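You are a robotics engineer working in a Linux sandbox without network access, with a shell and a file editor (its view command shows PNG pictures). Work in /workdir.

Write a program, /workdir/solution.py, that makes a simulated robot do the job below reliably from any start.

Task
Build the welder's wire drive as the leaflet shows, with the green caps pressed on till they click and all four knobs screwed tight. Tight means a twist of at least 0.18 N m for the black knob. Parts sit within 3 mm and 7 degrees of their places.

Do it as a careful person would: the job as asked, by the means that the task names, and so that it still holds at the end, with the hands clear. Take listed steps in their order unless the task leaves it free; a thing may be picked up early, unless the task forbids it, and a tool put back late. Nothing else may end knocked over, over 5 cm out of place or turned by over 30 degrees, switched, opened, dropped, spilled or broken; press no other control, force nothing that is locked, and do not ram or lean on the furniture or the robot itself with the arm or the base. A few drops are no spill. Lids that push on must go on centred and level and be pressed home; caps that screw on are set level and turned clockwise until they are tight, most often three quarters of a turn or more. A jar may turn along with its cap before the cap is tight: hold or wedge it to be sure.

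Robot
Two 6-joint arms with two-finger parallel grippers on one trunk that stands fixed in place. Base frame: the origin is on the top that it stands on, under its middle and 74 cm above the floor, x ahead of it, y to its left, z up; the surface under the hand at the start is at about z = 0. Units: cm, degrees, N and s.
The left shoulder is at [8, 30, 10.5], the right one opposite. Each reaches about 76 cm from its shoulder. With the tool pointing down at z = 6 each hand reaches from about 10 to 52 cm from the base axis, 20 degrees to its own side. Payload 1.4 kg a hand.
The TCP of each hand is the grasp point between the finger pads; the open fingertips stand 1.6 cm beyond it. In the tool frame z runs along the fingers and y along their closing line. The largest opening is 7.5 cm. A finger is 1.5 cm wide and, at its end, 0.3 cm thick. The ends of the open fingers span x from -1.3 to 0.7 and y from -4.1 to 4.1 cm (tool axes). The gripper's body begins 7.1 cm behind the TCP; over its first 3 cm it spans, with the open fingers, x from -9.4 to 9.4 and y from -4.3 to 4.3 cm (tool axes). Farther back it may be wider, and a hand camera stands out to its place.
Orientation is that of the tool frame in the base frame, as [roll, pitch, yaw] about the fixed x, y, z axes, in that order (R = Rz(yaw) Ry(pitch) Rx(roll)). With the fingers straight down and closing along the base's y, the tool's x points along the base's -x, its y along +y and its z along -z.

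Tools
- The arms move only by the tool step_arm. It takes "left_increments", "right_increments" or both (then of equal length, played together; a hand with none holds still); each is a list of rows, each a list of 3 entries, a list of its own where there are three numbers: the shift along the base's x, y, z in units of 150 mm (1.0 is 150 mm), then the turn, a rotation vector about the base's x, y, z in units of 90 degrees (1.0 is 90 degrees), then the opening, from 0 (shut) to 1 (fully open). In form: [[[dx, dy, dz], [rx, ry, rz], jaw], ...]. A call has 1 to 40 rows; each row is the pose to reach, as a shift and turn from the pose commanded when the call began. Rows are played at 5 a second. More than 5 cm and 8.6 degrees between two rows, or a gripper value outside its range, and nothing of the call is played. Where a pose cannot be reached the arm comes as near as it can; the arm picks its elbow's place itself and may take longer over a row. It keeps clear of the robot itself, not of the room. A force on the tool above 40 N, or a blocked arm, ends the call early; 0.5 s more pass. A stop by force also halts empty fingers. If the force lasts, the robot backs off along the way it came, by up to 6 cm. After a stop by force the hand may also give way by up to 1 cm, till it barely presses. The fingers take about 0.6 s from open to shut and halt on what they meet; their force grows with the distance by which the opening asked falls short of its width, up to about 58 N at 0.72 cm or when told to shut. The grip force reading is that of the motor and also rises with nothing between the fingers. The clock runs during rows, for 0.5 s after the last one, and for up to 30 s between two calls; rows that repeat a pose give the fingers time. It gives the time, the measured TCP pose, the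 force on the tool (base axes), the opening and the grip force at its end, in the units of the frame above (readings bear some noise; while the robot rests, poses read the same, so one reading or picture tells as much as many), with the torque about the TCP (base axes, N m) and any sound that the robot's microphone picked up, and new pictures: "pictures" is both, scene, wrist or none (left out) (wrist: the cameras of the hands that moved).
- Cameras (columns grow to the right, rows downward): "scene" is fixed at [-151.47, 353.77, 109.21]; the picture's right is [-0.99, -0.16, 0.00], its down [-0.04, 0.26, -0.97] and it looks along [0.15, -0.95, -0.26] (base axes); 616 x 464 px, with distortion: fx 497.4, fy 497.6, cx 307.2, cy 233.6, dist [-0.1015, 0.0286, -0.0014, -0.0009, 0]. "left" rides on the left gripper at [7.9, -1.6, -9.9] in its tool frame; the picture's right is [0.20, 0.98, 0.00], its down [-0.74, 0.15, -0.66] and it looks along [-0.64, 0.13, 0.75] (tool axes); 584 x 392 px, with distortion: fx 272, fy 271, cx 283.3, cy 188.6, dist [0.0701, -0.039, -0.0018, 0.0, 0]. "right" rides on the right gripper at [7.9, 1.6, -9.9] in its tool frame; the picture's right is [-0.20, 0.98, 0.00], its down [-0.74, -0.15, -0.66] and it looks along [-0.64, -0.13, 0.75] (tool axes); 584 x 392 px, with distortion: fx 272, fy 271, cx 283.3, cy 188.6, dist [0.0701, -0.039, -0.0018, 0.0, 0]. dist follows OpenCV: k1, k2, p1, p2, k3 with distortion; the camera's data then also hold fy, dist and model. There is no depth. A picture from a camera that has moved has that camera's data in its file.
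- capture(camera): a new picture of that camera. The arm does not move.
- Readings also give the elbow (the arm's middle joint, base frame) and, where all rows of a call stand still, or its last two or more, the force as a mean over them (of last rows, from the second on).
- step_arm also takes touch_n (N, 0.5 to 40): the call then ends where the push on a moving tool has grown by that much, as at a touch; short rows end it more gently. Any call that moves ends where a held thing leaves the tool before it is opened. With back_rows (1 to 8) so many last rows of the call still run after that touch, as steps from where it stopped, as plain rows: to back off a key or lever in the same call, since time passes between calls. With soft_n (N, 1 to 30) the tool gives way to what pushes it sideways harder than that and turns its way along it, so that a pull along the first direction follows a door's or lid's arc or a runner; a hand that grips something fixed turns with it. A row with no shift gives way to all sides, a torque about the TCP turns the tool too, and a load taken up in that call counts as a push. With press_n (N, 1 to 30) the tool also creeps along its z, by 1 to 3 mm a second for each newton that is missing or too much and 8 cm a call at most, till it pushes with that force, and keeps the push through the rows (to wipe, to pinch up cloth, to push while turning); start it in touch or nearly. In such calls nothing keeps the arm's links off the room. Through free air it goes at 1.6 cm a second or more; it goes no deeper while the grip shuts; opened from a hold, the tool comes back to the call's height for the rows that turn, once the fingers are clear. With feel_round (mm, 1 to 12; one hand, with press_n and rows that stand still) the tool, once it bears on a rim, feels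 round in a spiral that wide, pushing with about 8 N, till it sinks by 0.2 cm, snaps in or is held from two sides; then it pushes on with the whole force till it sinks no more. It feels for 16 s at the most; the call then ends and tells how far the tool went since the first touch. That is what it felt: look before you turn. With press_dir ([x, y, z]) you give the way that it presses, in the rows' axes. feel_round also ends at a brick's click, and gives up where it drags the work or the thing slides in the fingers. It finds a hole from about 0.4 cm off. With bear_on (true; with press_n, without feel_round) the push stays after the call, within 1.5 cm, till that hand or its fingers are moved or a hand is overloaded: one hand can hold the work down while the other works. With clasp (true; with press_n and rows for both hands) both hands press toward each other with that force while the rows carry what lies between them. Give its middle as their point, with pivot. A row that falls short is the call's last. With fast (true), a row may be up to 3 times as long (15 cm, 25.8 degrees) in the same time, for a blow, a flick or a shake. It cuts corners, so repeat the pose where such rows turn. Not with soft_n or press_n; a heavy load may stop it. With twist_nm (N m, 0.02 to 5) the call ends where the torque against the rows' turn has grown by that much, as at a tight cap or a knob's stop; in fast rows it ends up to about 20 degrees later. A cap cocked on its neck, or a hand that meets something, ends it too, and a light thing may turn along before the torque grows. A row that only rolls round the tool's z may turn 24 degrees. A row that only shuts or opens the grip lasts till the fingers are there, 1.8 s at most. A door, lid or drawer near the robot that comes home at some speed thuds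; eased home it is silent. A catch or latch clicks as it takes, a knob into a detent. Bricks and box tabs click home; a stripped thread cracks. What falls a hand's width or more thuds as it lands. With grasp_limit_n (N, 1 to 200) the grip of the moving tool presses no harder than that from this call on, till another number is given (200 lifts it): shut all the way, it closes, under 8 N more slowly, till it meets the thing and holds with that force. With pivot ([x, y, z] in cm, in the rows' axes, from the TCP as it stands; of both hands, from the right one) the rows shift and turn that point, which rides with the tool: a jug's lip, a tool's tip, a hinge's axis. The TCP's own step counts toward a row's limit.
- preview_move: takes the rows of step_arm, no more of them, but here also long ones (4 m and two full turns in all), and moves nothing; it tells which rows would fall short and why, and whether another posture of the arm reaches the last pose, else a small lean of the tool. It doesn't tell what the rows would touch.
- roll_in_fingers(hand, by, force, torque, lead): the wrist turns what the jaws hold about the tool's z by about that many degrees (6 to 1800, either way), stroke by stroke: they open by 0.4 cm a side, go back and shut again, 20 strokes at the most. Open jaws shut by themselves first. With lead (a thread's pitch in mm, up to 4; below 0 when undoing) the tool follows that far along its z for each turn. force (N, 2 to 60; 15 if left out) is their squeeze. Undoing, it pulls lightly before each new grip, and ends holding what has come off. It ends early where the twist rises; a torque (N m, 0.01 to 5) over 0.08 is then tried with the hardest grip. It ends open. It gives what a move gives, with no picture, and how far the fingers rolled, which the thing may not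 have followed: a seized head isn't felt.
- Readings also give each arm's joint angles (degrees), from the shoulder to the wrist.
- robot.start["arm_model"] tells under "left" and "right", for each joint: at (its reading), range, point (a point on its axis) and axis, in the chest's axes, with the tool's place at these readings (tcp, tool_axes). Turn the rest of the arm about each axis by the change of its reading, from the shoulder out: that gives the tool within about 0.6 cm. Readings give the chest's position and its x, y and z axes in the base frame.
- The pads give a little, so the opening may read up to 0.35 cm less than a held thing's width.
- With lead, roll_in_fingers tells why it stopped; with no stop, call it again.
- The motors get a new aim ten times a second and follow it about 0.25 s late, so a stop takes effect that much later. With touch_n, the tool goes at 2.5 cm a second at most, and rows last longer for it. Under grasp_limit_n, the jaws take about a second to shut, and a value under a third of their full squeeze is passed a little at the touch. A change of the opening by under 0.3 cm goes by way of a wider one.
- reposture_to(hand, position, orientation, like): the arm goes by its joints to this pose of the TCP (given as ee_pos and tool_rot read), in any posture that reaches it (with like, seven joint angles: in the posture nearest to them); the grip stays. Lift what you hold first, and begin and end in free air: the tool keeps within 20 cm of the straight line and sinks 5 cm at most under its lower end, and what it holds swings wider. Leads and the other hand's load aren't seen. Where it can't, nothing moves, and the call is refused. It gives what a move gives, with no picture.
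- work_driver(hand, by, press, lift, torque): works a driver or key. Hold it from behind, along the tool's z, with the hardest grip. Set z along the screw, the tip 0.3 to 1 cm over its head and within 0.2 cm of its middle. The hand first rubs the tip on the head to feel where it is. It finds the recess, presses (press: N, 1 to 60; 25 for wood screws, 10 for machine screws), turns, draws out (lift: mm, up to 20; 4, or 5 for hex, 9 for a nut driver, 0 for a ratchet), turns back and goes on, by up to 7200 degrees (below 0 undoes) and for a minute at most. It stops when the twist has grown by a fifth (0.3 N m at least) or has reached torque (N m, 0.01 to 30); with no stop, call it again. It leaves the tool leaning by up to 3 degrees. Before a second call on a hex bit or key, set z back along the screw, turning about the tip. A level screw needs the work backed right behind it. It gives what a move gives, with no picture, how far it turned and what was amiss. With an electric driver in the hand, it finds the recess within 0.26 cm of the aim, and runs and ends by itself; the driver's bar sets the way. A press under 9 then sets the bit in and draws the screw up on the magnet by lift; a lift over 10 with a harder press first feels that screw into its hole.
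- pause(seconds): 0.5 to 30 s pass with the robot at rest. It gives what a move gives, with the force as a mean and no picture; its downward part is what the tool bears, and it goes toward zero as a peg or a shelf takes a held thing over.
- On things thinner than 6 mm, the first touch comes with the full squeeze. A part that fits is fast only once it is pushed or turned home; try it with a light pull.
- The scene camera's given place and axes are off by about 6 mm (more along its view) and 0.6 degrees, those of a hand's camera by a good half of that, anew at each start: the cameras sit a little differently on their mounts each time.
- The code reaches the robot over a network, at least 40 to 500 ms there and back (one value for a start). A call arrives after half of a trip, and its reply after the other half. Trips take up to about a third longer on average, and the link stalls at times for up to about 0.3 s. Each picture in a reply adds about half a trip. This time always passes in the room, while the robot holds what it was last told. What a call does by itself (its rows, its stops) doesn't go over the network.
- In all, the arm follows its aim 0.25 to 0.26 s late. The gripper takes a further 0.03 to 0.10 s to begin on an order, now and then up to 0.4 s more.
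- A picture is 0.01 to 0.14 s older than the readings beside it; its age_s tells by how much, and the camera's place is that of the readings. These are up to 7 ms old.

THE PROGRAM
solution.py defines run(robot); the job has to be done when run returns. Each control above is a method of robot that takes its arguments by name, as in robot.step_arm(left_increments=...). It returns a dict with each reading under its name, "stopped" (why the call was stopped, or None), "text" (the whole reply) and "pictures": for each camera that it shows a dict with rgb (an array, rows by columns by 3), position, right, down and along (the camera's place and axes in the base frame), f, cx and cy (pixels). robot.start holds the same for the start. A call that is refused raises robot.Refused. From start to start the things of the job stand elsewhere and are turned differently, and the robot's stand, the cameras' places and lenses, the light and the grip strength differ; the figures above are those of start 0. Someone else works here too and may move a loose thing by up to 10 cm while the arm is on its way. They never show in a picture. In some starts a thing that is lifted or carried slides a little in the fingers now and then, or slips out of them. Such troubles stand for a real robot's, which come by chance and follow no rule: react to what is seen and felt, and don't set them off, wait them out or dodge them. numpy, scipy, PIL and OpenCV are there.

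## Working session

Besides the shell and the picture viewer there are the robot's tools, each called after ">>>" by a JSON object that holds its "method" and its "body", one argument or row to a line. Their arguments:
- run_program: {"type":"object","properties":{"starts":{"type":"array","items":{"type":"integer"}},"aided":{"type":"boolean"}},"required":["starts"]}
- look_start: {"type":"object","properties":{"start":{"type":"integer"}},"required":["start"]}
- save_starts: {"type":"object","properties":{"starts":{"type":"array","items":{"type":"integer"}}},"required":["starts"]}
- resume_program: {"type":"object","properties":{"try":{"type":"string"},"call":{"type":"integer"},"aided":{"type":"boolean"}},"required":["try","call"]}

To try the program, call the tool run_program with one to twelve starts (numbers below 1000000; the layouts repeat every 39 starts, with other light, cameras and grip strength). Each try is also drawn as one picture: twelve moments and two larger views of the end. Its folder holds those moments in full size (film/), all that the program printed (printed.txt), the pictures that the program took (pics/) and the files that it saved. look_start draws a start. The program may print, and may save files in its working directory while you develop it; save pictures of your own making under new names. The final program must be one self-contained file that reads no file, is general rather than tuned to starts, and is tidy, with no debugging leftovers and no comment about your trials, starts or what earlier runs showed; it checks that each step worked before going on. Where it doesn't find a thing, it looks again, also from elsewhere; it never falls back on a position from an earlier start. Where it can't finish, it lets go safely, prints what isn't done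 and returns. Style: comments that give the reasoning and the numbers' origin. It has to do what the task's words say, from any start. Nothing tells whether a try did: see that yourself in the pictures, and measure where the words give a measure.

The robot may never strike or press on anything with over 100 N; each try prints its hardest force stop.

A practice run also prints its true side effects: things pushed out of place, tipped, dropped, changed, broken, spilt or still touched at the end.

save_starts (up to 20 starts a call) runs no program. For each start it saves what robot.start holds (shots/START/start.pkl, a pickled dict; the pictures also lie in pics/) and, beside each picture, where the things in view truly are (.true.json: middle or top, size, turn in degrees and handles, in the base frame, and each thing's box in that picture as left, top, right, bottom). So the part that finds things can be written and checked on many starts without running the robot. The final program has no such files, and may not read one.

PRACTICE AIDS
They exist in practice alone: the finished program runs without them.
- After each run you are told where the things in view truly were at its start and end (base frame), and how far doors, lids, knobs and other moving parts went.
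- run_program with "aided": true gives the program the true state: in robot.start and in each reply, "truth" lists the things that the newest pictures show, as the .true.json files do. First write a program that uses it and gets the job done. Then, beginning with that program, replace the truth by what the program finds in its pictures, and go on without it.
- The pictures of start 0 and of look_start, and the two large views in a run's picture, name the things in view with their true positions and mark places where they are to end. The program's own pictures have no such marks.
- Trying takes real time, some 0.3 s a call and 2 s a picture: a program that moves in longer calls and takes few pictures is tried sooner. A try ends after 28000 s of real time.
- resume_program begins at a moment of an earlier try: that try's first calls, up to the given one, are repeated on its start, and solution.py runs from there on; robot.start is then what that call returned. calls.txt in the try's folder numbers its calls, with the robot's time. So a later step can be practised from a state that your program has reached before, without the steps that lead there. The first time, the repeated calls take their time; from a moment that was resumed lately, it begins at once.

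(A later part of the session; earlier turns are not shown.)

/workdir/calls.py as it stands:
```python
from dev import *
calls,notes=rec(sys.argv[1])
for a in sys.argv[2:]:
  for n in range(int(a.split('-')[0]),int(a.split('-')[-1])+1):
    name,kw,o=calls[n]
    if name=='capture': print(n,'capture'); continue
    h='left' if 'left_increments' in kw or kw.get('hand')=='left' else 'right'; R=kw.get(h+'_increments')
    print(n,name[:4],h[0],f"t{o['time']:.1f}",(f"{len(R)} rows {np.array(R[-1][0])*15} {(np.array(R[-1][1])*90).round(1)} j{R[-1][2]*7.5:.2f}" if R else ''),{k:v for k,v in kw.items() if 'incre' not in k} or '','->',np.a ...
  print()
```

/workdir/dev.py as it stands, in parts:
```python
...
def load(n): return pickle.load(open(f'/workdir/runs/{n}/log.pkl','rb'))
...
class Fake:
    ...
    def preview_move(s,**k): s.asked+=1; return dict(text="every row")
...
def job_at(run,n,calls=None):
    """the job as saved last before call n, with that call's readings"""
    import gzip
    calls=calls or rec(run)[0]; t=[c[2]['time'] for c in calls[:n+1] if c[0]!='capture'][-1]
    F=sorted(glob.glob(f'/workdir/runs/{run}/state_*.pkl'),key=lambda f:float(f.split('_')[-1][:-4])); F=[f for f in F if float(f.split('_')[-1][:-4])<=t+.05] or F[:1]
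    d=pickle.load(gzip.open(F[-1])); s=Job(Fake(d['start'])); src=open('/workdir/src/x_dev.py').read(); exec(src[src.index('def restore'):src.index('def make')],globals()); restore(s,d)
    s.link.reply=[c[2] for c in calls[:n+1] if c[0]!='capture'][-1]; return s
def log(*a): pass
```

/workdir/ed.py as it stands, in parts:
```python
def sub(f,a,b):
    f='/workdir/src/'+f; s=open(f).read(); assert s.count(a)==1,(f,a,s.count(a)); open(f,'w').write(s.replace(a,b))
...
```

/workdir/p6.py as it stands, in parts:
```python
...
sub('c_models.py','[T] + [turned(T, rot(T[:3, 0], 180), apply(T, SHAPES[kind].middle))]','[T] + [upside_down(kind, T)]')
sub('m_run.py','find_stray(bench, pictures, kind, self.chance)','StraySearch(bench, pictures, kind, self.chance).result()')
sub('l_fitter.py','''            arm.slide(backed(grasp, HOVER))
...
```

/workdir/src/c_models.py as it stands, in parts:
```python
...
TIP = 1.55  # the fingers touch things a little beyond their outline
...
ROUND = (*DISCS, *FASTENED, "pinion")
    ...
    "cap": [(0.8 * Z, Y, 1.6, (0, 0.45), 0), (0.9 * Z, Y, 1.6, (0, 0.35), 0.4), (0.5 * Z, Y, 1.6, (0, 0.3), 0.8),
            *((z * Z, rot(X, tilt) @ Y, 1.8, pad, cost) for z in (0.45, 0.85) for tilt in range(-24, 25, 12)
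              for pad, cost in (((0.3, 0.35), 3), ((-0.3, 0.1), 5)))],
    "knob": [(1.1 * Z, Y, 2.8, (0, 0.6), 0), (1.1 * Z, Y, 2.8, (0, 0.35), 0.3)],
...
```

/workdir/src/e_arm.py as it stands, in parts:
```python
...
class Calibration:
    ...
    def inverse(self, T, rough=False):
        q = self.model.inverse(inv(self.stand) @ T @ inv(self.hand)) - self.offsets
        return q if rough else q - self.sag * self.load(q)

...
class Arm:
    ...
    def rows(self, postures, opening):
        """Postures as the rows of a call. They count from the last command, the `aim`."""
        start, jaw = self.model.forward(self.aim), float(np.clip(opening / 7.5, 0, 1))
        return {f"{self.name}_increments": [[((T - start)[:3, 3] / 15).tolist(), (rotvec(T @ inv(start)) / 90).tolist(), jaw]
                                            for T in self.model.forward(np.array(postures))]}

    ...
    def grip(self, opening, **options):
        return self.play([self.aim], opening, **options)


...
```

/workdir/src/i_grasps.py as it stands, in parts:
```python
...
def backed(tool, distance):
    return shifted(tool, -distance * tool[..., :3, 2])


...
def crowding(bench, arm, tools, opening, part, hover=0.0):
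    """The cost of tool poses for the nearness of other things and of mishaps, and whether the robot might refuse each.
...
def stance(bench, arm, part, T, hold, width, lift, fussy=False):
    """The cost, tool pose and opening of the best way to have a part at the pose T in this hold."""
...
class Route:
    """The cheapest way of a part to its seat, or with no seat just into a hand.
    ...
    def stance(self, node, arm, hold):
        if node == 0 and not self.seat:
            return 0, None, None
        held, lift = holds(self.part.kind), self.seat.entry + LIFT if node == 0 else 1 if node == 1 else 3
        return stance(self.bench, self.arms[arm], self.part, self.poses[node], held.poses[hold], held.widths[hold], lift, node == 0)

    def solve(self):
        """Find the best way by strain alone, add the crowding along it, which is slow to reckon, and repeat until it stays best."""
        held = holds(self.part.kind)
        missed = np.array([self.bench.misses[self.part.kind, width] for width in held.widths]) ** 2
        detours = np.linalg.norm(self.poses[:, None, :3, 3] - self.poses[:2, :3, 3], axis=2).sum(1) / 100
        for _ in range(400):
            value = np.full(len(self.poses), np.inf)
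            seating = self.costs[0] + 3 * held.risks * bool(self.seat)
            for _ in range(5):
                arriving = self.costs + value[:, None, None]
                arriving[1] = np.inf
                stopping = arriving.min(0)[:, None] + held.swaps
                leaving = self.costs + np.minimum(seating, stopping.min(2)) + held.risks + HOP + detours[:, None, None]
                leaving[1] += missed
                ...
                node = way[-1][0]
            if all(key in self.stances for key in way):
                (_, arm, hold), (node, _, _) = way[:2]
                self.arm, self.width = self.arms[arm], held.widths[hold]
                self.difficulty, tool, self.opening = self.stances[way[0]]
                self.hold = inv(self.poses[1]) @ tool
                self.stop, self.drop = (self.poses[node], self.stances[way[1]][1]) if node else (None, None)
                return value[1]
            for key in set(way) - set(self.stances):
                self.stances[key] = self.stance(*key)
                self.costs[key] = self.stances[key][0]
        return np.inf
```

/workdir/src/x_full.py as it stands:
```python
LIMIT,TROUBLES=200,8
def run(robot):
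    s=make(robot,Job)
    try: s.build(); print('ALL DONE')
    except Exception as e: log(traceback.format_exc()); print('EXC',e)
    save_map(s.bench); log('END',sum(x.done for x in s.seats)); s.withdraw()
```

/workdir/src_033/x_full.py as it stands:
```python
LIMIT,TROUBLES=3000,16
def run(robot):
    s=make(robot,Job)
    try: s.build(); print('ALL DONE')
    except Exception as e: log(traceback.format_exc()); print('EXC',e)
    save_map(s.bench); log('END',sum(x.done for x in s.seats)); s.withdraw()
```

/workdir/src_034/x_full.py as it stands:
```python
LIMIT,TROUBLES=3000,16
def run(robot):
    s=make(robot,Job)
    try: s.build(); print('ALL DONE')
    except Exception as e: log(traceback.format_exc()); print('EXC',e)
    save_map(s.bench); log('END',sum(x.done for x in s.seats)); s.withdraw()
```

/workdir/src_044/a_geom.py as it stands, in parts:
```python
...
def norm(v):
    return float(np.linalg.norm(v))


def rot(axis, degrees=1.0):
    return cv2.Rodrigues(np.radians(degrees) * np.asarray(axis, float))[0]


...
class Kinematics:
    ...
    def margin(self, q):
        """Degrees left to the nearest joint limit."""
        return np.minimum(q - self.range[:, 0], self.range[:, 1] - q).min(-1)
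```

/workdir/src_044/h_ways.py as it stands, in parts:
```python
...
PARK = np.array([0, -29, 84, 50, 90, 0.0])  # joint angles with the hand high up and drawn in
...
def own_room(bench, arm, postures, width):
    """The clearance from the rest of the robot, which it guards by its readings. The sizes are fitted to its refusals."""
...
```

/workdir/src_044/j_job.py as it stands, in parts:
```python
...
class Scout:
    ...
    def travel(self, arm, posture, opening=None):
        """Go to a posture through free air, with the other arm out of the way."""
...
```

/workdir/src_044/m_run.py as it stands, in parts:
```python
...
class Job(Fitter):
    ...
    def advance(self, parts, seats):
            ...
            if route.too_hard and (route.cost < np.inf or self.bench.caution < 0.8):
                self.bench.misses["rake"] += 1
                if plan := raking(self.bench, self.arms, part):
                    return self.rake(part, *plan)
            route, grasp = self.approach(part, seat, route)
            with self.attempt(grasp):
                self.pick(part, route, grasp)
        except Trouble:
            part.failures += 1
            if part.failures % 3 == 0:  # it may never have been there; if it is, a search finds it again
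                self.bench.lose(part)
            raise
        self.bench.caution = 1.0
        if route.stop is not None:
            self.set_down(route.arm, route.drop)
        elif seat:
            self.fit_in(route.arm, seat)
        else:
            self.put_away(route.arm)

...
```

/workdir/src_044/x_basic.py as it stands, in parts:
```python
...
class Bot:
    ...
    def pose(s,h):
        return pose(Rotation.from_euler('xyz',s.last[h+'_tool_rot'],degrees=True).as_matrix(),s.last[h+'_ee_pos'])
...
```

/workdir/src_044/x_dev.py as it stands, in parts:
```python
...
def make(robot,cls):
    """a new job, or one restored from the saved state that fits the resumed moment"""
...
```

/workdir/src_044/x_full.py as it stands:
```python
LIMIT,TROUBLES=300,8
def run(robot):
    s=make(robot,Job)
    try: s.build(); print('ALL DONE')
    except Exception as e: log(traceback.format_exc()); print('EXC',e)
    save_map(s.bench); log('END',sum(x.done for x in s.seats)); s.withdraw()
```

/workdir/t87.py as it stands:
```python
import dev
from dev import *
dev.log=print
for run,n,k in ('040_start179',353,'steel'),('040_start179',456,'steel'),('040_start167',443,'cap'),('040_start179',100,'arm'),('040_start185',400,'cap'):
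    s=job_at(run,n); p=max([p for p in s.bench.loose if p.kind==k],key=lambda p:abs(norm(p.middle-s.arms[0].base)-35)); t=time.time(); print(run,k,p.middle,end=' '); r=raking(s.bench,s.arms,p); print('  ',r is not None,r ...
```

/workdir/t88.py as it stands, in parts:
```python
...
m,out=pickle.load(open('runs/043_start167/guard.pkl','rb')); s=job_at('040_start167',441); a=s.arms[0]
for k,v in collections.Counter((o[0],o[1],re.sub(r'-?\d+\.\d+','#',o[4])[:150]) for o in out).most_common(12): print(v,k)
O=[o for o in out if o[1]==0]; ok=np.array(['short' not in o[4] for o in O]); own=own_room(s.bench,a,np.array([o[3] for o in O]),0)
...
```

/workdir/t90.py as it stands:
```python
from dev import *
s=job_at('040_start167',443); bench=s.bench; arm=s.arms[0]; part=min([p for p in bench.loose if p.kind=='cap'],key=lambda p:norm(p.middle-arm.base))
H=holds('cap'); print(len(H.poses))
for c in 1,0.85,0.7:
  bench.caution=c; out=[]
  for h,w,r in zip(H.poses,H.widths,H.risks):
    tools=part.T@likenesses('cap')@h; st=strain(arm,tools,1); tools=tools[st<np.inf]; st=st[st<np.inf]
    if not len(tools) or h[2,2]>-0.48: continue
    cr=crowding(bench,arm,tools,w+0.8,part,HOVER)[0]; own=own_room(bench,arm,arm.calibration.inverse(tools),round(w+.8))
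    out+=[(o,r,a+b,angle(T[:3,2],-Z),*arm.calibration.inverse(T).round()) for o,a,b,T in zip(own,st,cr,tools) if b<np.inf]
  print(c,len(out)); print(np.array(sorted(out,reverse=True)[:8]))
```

```bash
cd /workdir && sed -i 's/((-0.3, 0.1), 5)/((0.6, 0.1), 5)/' src/c_models.py && cat > src/x_guard.py <<'E'
LIMIT,TROUBLES=3000,8
def run(robot):
    s=make(robot,Job); a=s.arms[0]; b=s.bench; cap=min([p for p in b.loose if p.kind=='cap'],key=lambda p:norm(p.middle-a.base)); rng=np.random.default_rng(0); out=[]
    s.travel(a,PARK,2.1); b.caution=0.7
    def ask(T,op):
        way=a.calibration.inverse(np.array([backed(T,7),T])); lead=np.linspace(a.aim,[way[0,0],0,100,70,90,way[0,5]],4)[1:]
        try: return SPY.preview_move(**a.rows([*lead,*way],op))['text']
        except SPY.Refused as e: return 'REF '+str(e)
    P=[]
    while len(P)<500:
        V=rng.uniform((-55,-30,0.3,-0.5,0.05,0),(55,30,1.15,0.62,0.35,360),(300,6)); Ts=[]
        for pitch,tilt,h,x,depth,yaw in V:
            y=rot(X,tilt)@Y; z=rot(y,pitch)@np.cross(y,X); Ts.append(cap.T@pose(rot(Z,yaw))@pose(np.c_[np.cross(y,z),y,z],h*Z)@pose(None,(-x,0,depth-TIP)))
        Ts=np.array(Ts); k=a.model.margin(a.calibration.inverse(np.array([Ts,backed(Ts,7)]))).min(0)>1; Ts,V=Ts[k],V[k]
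        own=own_room(b,a,a.calibration.inverse(Ts),2); k=(crowding(b,a,Ts,2.1,cap)[0]<np.inf)&(own>-0.4)
        P+=list(zip(Ts[k],V[k],own[k]))
    for T,v,own in P[:500]: out.append((2.1,v,T,own,ask(T,2.1)))
    ok=[o for o in out if 'short' not in o[4]][:80]
    a.grip(2.6)
    for o in ok: out.append((2.6,*o[1:4],ask(o[2],2.6)))
    pickle.dump((cap.middle,out),open('guard.pkl','wb'))
E
./mk.sh src/x_guard.py
```

```text
(no output)
```

>>> {"method": "resume_program", "body": {
  "try": "040_start167",
  "call": 527
}}

```text
start 167: the program ran to its end; ended at 725 s after 522 calls; force stops 0; side effects: none; picture: runs/046_start167/film.png
truly, at the start (base frame, cm): white drive gear middle [30.3, 7.0, 0.6], turned 93.0 degrees; grooved steel roller middle [38.4, -14.6, 1.5], turned 119.0 degrees; blue pressure arm middle [39.2, 3.8, 2.2], turned 79.0 degrees; red tensioner middle [23.4, 4.8, 1.0], turned -5.0 degrees; blue pressure arm middle [47.6, -51.2, 2.6], turned -173.0 degrees; brass pinion middle [24.1, -4.6, 2.1], turned 87.0 degrees; black knob middle [52.2, -2.1, 0.9], turned -42.0 degrees; black knob middle [41.9, -61.5, 1.8], turned -52.0 degrees; wire drive body middle [33.5, -35.0, 4.9], turned -90.0 degrees; contact tip box middle [53.5, 20.0, 1.4], turned -90.0 degrees; orange spatter blanket middle [24.5, 38.9, 2.3], its own corners [[22.6, 40.0, 0.1], [19.7, 25.6, 2.7], [24.0, 37.9, 6.7], [31.9, 54.5, 0.6]], 24% lying open; leaflet middle [62.5, -35.0, 13.3], turned -90.0 degrees; drive parts board middle [34.5, -10.0, 0.5], turned -90.0 degrees; gas nozzle box middle [61.5, 20.0, 1.8], turned -90.0 degrees; blanket weight middle [32.4, 58.5, 2.3], turned -90.0 degrees; drive roller box middle [69.5, 20.0,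 1.6], turned -90.0 degrees
truly, at the end (base frame, cm): brass pinion middle [26.8, -35.0, 7.4], turned -16.0 degrees; wire drive body middle [33.5, -35.0, 4.9], turned -90.0 degrees; leaflet middle [62.5, -35.0, 13.3], turned -90.0 degrees; orange spatter blanket middle [24.5, 38.9, 2.3], its own corners [[22.6, 40.0, 0.1], [19.7, 25.6, 2.7], [24.0, 37.9, 6.7], [31.9, 54.5, 0.6]], 24% lying open; drive parts board middle [34.5, -10.0, 0.5], turned -90.0 degrees
```

```bash
cd /workdir; cat > t91.py <<'E'
from dev import *
import collections
m,out=pickle.load(open('runs/046_start167/guard.pkl','rb')); s=job_at('040_start167',441); a=s.arms[0]
for k,v in collections.Counter((o[0],re.sub(r'-?\d+\.\d+','#',o[4])[:130]) for o in out).most_common(6): print(v,k)
O=[o for o in out if o[0]==2.1]; ok=np.array(['short' not in o[4] for o in O]); own=np.array([o[3] for o in O])
for lo in np.arange(-.4,1.6,.2): k=(own>=lo)&(own<lo+.2); print(round(lo,1),k.sum(),ok[k].sum(),end=' | ')
print()
for o in sorted([o for o in out if 'short' not in o[4]],key=lambda o:(-o[0],o[3]))[:40]: print(o[0],o[1][:5],round(o[3],2),a.calibration.inverse(o[2]).round(),o[2][:3,2])
E
python t91.py
```

```text
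476 (2.1, "right hand would fall short: row 5 (row 5: the arm would meet the robot's body; short by # cm and # degrees; no clear posture reac")
20 (2.1, 'every row is in reach')
17 (2.6, 'every row is in reach')
4 (2.1, "right hand would fall short: row 5 (row 5: the arm would meet the robot's body; short by # cm and # degrees; another posture of th")
3 (2.6, "right hand would fall short: row 5 (row 5: the arm would meet the robot's body; short by # cm and # degrees; another posture of th")
-0.4 120 0 | -0.2 117 0 | 0.0 98 1 | 0.2 78 1 | 0.4 42 3 | 0.6 30 4 | 0.8 10 6 | 1.0 4 4 | 1.2 1 1 | 1.4 0 0 | 
2.6 [21.11  9.91  0.89 -0.01  0.19] 0.53 [-27. -14. 148.  62.  95. -38.] [-0.38  0.09 -0.92]
2.6 [16.63  7.55  0.39  0.32  0.08] 0.56 [-32. -18. 149.  60.  94. -36.] [-0.29  0.11 -0.95]
2.6 [19.73 10.65  0.49  0.04  0.14] 0.59 [-29. -14. 149.  61.  94. -40.] [-0.36  0.11 -0.93]
2.6 [16.58  7.94  0.9   0.37  0.17] 0.69 [-34. -18. 148.  61.  93. -36.] [-0.29  0.12 -0.95]
2.6 [32.65 25.38  1.    0.49  0.23] 0.72 [-58.  12. 137.  65.  86. -38.] [-0.3   0.58 -0.76]
2.6 [26.8  12.74  1.04 -0.06  0.07] 0.74 [-36.  -4. 144.  63.  94. -35.] [-0.44  0.22 -0.87]
2.6 [30.14 23.27  0.87  0.33  0.3 ] 0.74 [-52.   8. 139.  64.  88. -39.] [-0.36  0.49 -0.79]
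2.6 [33.11 18.02  0.93  0.29  0.07] 0.84 [-56.   9. 138.  64.  88. -31.] [-0.34  0.5  -0.8 ]
2.6 [20.33 11.45  0.78  0.17  0.33] 0.85 [-38. -11. 147.  61.  92. -37.] [-0.34  0.2  -0.92]
2.6 [19.32 10.57  0.6   0.13  0.22] 0.88 [-35. -13. 148.  61.  93. -38.] [-0.34  0.16 -0.93]
2.6 [26.96 15.69  0.4   0.25  0.27] 0.91 [-51.   1. 142.  61.  89. -32.] [-0.32  0.4  -0.86]
2.6 [15.67 13.1   0.39  0.57  0.21] 0.95 [-35. -15. 148.  60.  91. -44.] [-0.3   0.18 -0.94]
2.6 [20.42 17.1   0.59  0.61  0.07] 1.04 [-49.  -5. 143.  61.  88. -39.] [-0.27  0.35 -0.9 ]
2.6 [19.66 14.29  0.94  0.57  0.27] 1.06 [-41.  -9. 145.  61.  90. -39.] [-0.32  0.26 -0.91]
2.6 [22.42 14.42  0.46  0.37  0.1 ] 1.12 [-38.  -6. 145.  61.  92. -38.] [-0.37  0.25 -0.9 ]
2.6 [21.86 14.29  0.37  0.39  0.18] 1.17 [-38.  -7. 146.  60.  92. -39.] [-0.37  0.24 -0.9 ]
2.6 [21.09 12.76  0.64  0.52  0.33] 1.25 [-37.  -9. 146.  60.  92. -38.] [-0.36  0.21 -0.91]
2.1 [17.02  6.59  0.62  0.43  0.27] 0.19 [-26. -19. 150.  60.  95. -37.] [-0.31  0.06 -0.95]
2.1 [19.53  7.67  0.34 -0.05  0.2 ] 0.29 [-27. -16. 150.  60.  96. -37.] [-0.35  0.07 -0.93]
2.1 [21.11  9.91  0.89 -0.01  0.19] 0.53 [-27. -14. 148.  62.  95. -38.] [-0.38  0.09 -0.92]
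2.1 [16.63  7.55  0.39  0.32  0.08] 0.56 [-32. -18. 149.  60.  94. -36.] [-0.29  0.11 -0.95]
2.1 [19.73 10.65  0.49  0.04  0.14] 0.59 [-29. -14. 149.  61.  94. -40.] [-0.36  0.11 -0.93]
2.1 [16.58  7.94  0.9   0.37  0.17] 0.69 [-34. -18. 148.  61.  93. -36.] [-0.29  0.12 -0.95]
2.1 [32.65 25.38  1.    0.49  0.23] 0.72 [-58.  12. 137.  65.  86. -38.] [-0.3   0.58 -0.76]
2.1 [26.8  12.74  1.04 -0.06  0.07] 0.74 [-36.  -4. 144.  63.  94. -35.] [-0.44  0.22 -0.87]
2.1 [30.14 23.27  0.87  0.33  0.3 ] 0.74 [-52.   8. 139.  64.  88. -39.] [-0.36  0.49 -0.79]
2.1 [33.11 18.02  0.93  0.29  0.07] 0.84 [-56.   9. 138.  64.  88. -31.] [-0.34  0.5  -0.8 ]
2.1 [20.33 11.45  0.78  0.17  0.33] 0.85 [-38. -11. 147.  61.  92. -37.] [-0.34  0.2  -0.92]
2.1 [23.87 28.29  0.39  0.56  0.26] 0.85 [-52.   6. 140.  63.  85. -48.] [-0.31  0.5  -0.81]
2.1 [19.32 10.57  0.6   0.13  0.22] 0.88 [-35. -13. 148.  61.  93. -38.] [-0.34  0.16 -0.93]
2.1 [26.96 15.69  0.4   0.25  0.27] 0.91 [-51.   1. 142.  61.  89. -32.] [-0.32  0.4  -0.86]
2.1 [15.67 13.1   0.39  0.57  0.21] 0.95 [-35. -15. 148.  60.  91. -44.] [-0.3   0.18 -0.94]
2.1 [20.42 17.1   0.59  0.61  0.07] 1.04 [-49.  -5. 143.  61.  88. -39.] [-0.27  0.35 -0.9 ]
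2.1 [19.66 14.29  0.94  0.57  0.27] 1.06 [-41.  -9. 145.  61.  90. -39.] [-0.32  0.26 -0.91]
2.1 [22.42 14.42  0.46  0.37  0.1 ] 1.12 [-38.  -6. 145.  61.  92. -38.] [-0.37  0.25 -0.9 ]
2.1 [21.86 14.29  0.37  0.39  0.18] 1.17 [-38.  -7. 146.  60.  92. -39.] [-0.37  0.24 -0.9 ]
2.1 [21.09 12.76  0.64  0.52  0.33] 1.25 [-37.  -9. 146.  60.  92. -38.] [-0.36  0.21 -0.91]
```

```bash
cd /workdir && python - <<'E'
from ed import *
sub('c_models.py','''            *((z * Z, rot(X, tilt) @ Y, 1.8, pad, cost) for z in (0.45, 0.85) for tilt in range(-24, 25, 12)
              for pad, cost in (((0.3, 0.35), 3), ((0.6, 0.1), 5)))],''','''            *((z * Z, rot(X, tilt) @ Y, 1.8, pad, cost) for tilt in range(-26, 27, 13)
              for z, pad, cost in ((0.45, (0.3, 0.35), 3), (0.85, (0.3, 0.35), 3), (0.65, (0.5, 0.15), 4)))],''')
sub('m_run.py','''            part.failures += 1
''','''            part.failures += 1
            if part.kind in ROUND:  # its holds lie 15 degrees apart, so this brings up new ones
                part.T = part.T @ pose(rot(Z, self.chance.uniform(-7, 7)))
''')
E
python t90.py | head -8; sed -i 's/^LIMIT,TROUBLES=.*/LIMIT,TROUBLES=300,8/' src/x_full.py; ./mk.sh src/x_full.py
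```

```text
890
1 53
[[  0.88   3.    14.1   19.75 -41.   -16.   148.    60.    90.   -43.  ]
 [  0.84   4.     6.84  19.75 -50.   -14.   146.    60.    88.   -38.  ]
 [  0.76   3.    11.68  19.75 -41.   -16.   148.    61.    90.   -43.  ]
 [  0.76   3.     6.8   19.75 -50.   -14.   146.    61.    88.   -38.  ]
 [  0.73   3.    12.31  19.75 -50.   -14.   147.    60.    88.   -38.  ]
 [  0.55   4.     6.9   14.98 -56.   -22.   148.    61.    85.   -43.  ]
```

>>> {"method": "resume_program", "body": {
  "try": "040_start167",
  "call": 527
}}

```text
start 167: the program ran to its end; ended at 1013 s after 1489 calls; force stops 0; side effects: none; picture: runs/047_start167/film.png
truly, at the start (base frame, cm): white drive gear middle [30.3, 7.0, 0.6], turned 93.0 degrees; grooved steel roller middle [38.4, -14.6, 1.5], turned 119.0 degrees; blue pressure arm middle [39.2, 3.8, 2.2], turned 79.0 degrees; red tensioner middle [23.4, 4.8, 1.0], turned -5.0 degrees; blue pressure arm middle [47.6, -51.2, 2.6], turned -173.0 degrees; brass pinion middle [24.1, -4.6, 2.1], turned 87.0 degrees; black knob middle [52.2, -2.1, 0.9], turned -42.0 degrees; black knob middle [41.9, -61.5, 1.8], turned -52.0 degrees; wire drive body middle [33.5, -35.0, 4.9], turned -90.0 degrees; contact tip box middle [53.5, 20.0, 1.4], turned -90.0 degrees; orange spatter blanket middle [24.5, 38.9, 2.3], its own corners [[22.6, 40.0, 0.1], [19.7, 25.6, 2.7], [24.0, 37.9, 6.7], [31.9, 54.5, 0.6]], 24% lying open; leaflet middle [62.5, -35.0, 13.3], turned -90.0 degrees; drive parts board middle [34.5, -10.0, 0.5], turned -90.0 degrees; gas nozzle box middle [61.5, 20.0, 1.8], turned -90.0 degrees; blanket weight middle [32.4, 58.5, 2.3], turned -90.0 degrees; drive roller box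 middle [69.5, 20.0, 1.6], turned -90.0 degrees
truly, at the end (base frame, cm): brass pinion middle [26.8, -35.0, 7.4], turned -16.0 degrees; wire drive body middle [33.5, -35.0, 4.9], turned -90.0 degrees; leaflet middle [62.5, -35.0, 13.3], turned -90.0 degrees; orange spatter blanket middle [24.5, 38.9, 2.3], its own corners [[22.6, 40.0, 0.1], [19.7, 25.6, 2.7], [24.0, 37.9, 6.7], [31.9, 54.5, 0.6]], 24% lying open; drive parts board middle [34.5, -10.0, 0.5], turned -90.0 degrees
EXC dev limit
```

```bash
cd /workdir; grep -v "stroke\|twist\|down \|  body\|STATE" runs/047_start167/log.txt | cut -c1-220 | head -40
```

```text
0 674s c1 SURVEY ['right'] [] 5 0
2 722s c33 TROUBLE there is no way to take the cap
4 772s c66 raking 0
4 772s c66 TROUBLE there is no way to take the cap
7 825s c97 raking 0
7 825s c97 TROUBLE there is no way to take the cap
7 825s c97 search cap
9 832s c98 search cap
11 838s c99 search cap
17 905s c132 approach cap [ 14.1  -37.41   0.67] 0 right cost 37.2 lean 39 score 7.5 [0.08 1.44] True 
22 912s c132   at grasp [ 0.21  0.05 -0.57]
23 913s c132    >> None | right hand out of reach, approached as far as the arm can: row 3 (row 3: the arm would meet the robot's body; short by 0.8 cm and 1.0 degrees)
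27 918s c132 TROUBLE the fingers missed the cap
29 970s c163 raking 0
29 970s c163 TROUBLE there is no way to take the cap
29 970s c163 search cap
33 1008s c191 raking 0
33 1008s c191 TROUBLE there is no way to take the cap
33 1008s c191 Traceback (most recent call last):
  File "solution.py", line 2584, in run
    try: s.build(); print('ALL DONE')
         ~~~~~~~^^
  File "solution.py", line 2479, in build
    save_state(self)
    ~~~~~~~~~~^^^^^^
  File "solution.py", line 2560, in save_state
    b=s.bench; parts=b.loose+b.built; SPY.pace()
                                      ~~~~~~~~^^
  File "solution.py", line 2536, in pace
    if s.last['time']-s.r.start['time']>LIMIT or open('log.txt').read().count('TROUBLE')>TROUBLES: raise RuntimeError('dev limit')
                                                                                                   ^^^^^^^^^^^^^^^^^^^^^^^^^^^^^^^
RuntimeError: dev limit

33 1008s c191 END 15
```

```bash
cd /workdir && cat > t92.py <<'E'
from dev import *
import cProfile,pstats
s=job_at('040_start167',443); bench=s.bench; arm=s.arms[0]; part=min([p for p in bench.loose if p.kind=='cap'],key=lambda p:norm(p.middle-arm.base))
seat=[x for x in s.seats if x.kind=='cap' and not x.part][0]
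asked=[]
def mp(tools,opening):
    o=own_room(bench,arm,arm.calibration.inverse(np.array(tools)),2); asked.append(o); return o[-1]>0.9
arm.may_pass=mp
for c in 1,0.7:
  for spin in 0,5,5:
    bench.caution=c; part.T=part.T@pose(rot(Z,spin)); t=time.time(); asked.clear(); r=Route(bench,s.arms,part,seat if spin==0 else None); print(c,r.cost,r.difficulty,len(r.stances),len(asked),max(asked,key=lambda o:o[-1]),time.time()-t)
cProfile.run('Route(bench,s.arms,part,seat)','/tmp/p'); pstats.Stats('/tmp/p').sort_stats('cumtime').print_stats(8)
E
python t92.py | cut -c1-170; python calls.py 047_start167 17-27 | cut -c1-200
```

```text
1 inf inf 300 57 [1.53 1.07 0.87 0.83 0.84] 7.957783460617065
1 inf inf 450 89 [1.62 1.15 0.93 0.88 0.87] 5.766714334487915
1 14.470842257700244 8.470769440485824 434 89 [1.7  1.22 0.98 0.94 0.9 ] 5.73405122756958
0.7 18.014425341493194 5.69378108914233 159 52 [1.7  1.22 0.98 0.94 0.9 ] 3.3420569896698
0.7 12.601002034404381 6.60092921718996 430 144 [1.78 1.29 1.03 0.98 0.93] 5.536042928695679
0.7 inf inf 450 137 [1.62 1.15 0.93 0.88 0.87] 5.9490790367126465
Thu Dec 24 05:19:34 2026    /tmp/p

         3647215 function calls in 8.853 seconds

   Ordered by: cumulative time
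   List reduced from 203 to 8 due to restriction <8>

   ncalls  tottime  percall  cumtime  percall filename:lineno(function)
        1    0.000    0.000    8.853    8.853 {built-in method builtins.exec}
        1    0.000    0.000    8.853    8.853 <string>:1(<module>)
        1    0.000    0.000    8.852    8.852 /workdir/src/i_grasps.py:167(__init__)
        2    0.944    0.472    8.732    4.366 /workdir/src/i_grasps.py:195(solve)
      291    0.004    0.000    7.326    0.025 /workdir/src/i_grasps.py:189(stance)
      291    0.026    0.000    7.322    0.025 /workdir/src/i_grasps.py:76(stance)
      546    0.074    0.000    6.797    0.012 /workdir/src/i_grasps.py:59(crowding)
      548    0.511    0.001    2.819    0.005 /workdir/src/g_bench.py:129(clearance)


17 capture
18 step r t907.6 4 rows [-0.52  1.56 -2.09] [0.  0.  1.4] j2.60  -> [  9.66 -40.11   1.89] [155.5 -21.  162.1] w 2.59 0.1 F [-0.4, 0.0, 0.5] [0.01, 0.02, -0.01] 
19 step r t908.6 2 rows [ 0.08  0.23 -0.36] [ 0.4 -0.3  0.6] j2.60  -> [  9.88 -39.85   1.53] [155.2 -20.7 163. ] w 2.59 0.0 F [0.0, 0.1, 0.8] [0.0, -0.01, -0.01] 
20 step r t909.8 3 rows [-0.47  0.84 -1.06] [-0.4  0.2 -0.6] j2.60  -> [  9.44 -39.27   0.79] [155.3 -21.  162.6] w 2.59 0.1 F [2.8, -4.0, 4.7] [0.05, 0.06, 0.03] 
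21 step r t910.8 2 rows [-0.09  0.47 -0.66] [ 0.3 -0.3  0.2] j2.60  -> [  9.37 -39.06   0.71] [155.3 -21.5 162.7] w 2.59 0.1 F [3.4, -8.6, 9.7] [0.0, 0.06, -0.04] 
22 step r t911.8 2 rows [-0.02  0.26 -0.57] [ 0.2 -0.7  0.1] j2.60  -> [  9.33 -39.06   0.68] [155.3 -21.4 162.9] w 2.57 0.0 F [5.7, -11.9, 15.4] [-0.03, 0.06, 0.0] 
23 step r t913.0 3 rows [ 0.08 -0.96  1.79] [-0.7  1.6 -0.2] j2.60  -> [  9.42 -39.17   0.79] [155.7 -21.2 162.8] w 2.59 0.0 F [1.7, -4.1, 4.1] [0.02, 0.1, 0.01] 
24 step r t914.3 1 rows [0. 0. 0.] [ 0.  0. -0.] j0.00 {'grasp_limit_n': 40} -> [  9.23 -38.72   0.33] [155.3 -21.4 162.7] w 0.0 23.3 F [0.5, -0.1, 0.6] [0.0, 0.03, 0.02] 
25 step r t915.3 1 rows [0. 0. 0.] [ 0.  0. -0.] j2.60  -> [  9.48 -38.14   0.68] [153.2 -21.2 162.6] w 2.57 0.0 F [-0.4, 0.5, 2.7] [-0.07, -0.07, 0.03] 
26 step r t916.7 4 rows [ 0.91 -2.31  2.86] [ 0.5 -0.5 -0.2] j2.60  -> [ 10.44 -40.93   2.96] [154.8 -20.1 162.2] w 2.59 0.0 F [-0.3, 1.4, -0.7] [-0.04, -0.05, -0.05] 
27 step r t918.3 5 rows [ 0.56 -1.03  2.2 ] [-10.3  -5.5  -0. ] j2.60  -> [ 11.08 -42.07   5.4 ] [162.  -11.3 160.6] w 2.59 0.0 F [0.3, -1.6, 0.6] [0.06, -0.06, 0.01] 
```

```bash
cd /workdir && python - <<'E'
from ed import *
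sub('i_grasps.py','''            for key in set(way) - set(self.stances):
                self.stances[key] = self.stance(*key)
                self.costs[key] = self.stances[key][0]
''','''            for key in [key for key in way if key not in self.stances]:
                self.stances[key] = self.stance(*key)
                self.costs[key] = self.stances[key][0]
                if self.costs[key] == np.inf:
                    break
''')
sub('i_grasps.py','for _ in range(400):','for _ in range(600):')
E
python t92.py | head -6; sed -i 's/^LIMIT,TROUBLES=.*/LIMIT,TROUBLES=5000,24/' src/x_full.py; ./mk.sh src/x_full.py; python t87.py
```

```text
1 inf inf 164 57 [1.53 1.07 0.87 0.83 0.84] 6.079137802124023
1 inf inf 225 89 [1.62 1.15 0.93 0.88 0.87] 8.39510202407837
1 14.470842257700244 8.470769440485824 218 89 [1.7  1.22 0.98 0.94 0.9 ] 9.492416858673096
0.7 18.014425341493194 5.69378108914233 103 52 [1.7  1.22 0.98 0.94 0.9 ] 3.326913833618164
0.7 12.601002034404381 6.60092921718996 216 144 [1.78 1.29 1.03 0.98 0.93] 7.051352500915527
0.7 inf inf 225 137 [1.62 1.15 0.93 0.88 0.87] 6.759403705596924
040_start179 steel [ 50.67 -81.44   0.62] raking 194
   True 0.6 inf
040_start179 steel [ 54.01 -84.74   0.25] raking 70
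   True 0.3 inf
040_start167 cap [ 14.21 -37.18   0.64] raking 0
Traceback (most recent call last):
  File "/workdir/t87.py", line 5, in <module>
    s=job_at(run,n); p=max([p for p in s.bench.loose if p.kind==k],key=lambda p:abs(norm(p.middle-s.arms[0].base)-35)); t=time.time(); print(run,k,p.middle,end=' '); r=raking(s.bench,s.arms,p); print('  ',r is not None,round(time.time()-t,1),Route(s.bench,s.arms,p,None).difficulty)
                                                                                                                                                                                                                                                  ~~~~~^^^^^^^^^^^^^^^^^^^^^^^
  File "/workdir/src/i_grasps.py", line 177, in __init__
    self.cost = self.solve()
                ~~~~~~~~~~^^
  File "/workdir/src/i_grasps.py", line 227, in solve
    self.stances[key] = self.stance(*key)
                        ~~~~~~~~~~~^^^^^^
  File "/workdir/src/i_grasps.py", line 193, in stance
    return stance(self.bench, self.arms[arm], self.part, self.poses[node], held.poses[hold], held.widths[hold], lift, node == 0)
  File "/workdir/src/i_grasps.py", line 85, in stance
    if cost < np.inf and (not doubtful or arm.may_pass([backed(tool, way) for way in np.linspace(hover, 0, 5)], opening)):
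                                          ~~~~~~~~~~~~^^^^^^^^^^^^^^^^^^^^^^^^^^^^^^^^^^^^^^^^^^^^^^^^^^^^^^^^^^^^^^^^^^
  File "/workdir/src/e_arm.py", line 183, in may_pass
    return self.grip(opening) and passes()
           ~~~~~~~~~^^^^^^^^^
  File "/workdir/src/e_arm.py", line 257, in grip
    return self.play([self.aim], opening, **options)
           ~~~~~~~~~^^^^^^^^^^^^^^^^^^^^^^^^^^^^^^^^
  File "/workdir/src/e_arm.py", line 190, in play
    reply = self.link.call("step_arm", **self.rows(batch, self.opening), **options)
  File "/workdir/src/e_arm.py", line 268, in call
    self.reply = getattr(self.robot, control)(**arguments)
                 ~~~~~~~^^^^^^^^^^^^^^^^^^^^^
AttributeError: 'Fake' object has no attribute 'step_arm'
```

```bash
cd /workdir && python - <<'E'
s=open('dev.py').read()
s=s.replace("    s.link.reply=[c[2] for c in calls[:n+1] if c[0]!='capture'][-1]; return s","    for a in s.bench.arms: a.grip=lambda *x,**k: True\n    s.link.reply=[c[2] for c in calls[:n+1] if c[0]!='capture'][-1]; return s")
open('dev.py','w').write(s)
E
python t87.py; head -c 300 src/x_full.py; df -h /workdir | tail -1
```

```text
040_start179 steel [ 50.67 -81.44   0.62] raking 194
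   True 0.3 inf
040_start179 steel [ 54.01 -84.74   0.25] raking 70
   True 0.2 inf
040_start167 cap [ 14.21 -37.18   0.64] raking 0
   False 1.2 7.390077275968102
040_start179 arm [ 58.72 -72.08   1.54] raking 76
   True 0.6 5.138566079799954
040_start185 cap [ 44.66 -85.05   0.66] raking 75
   True 0.3 8.307907105389754
LIMIT,TROUBLES=5000,24
def run(robot):
    s=make(robot,Job)
    try: s.build(); print('ALL DONE')
    except Exception as e: log(traceback.format_exc()); print('EXC',e)
    save_map(s.bench); log('END',sum(x.done for x in s.seats)); s.withdraw()
/dev/vda        252G   21G   61G  26% /
```

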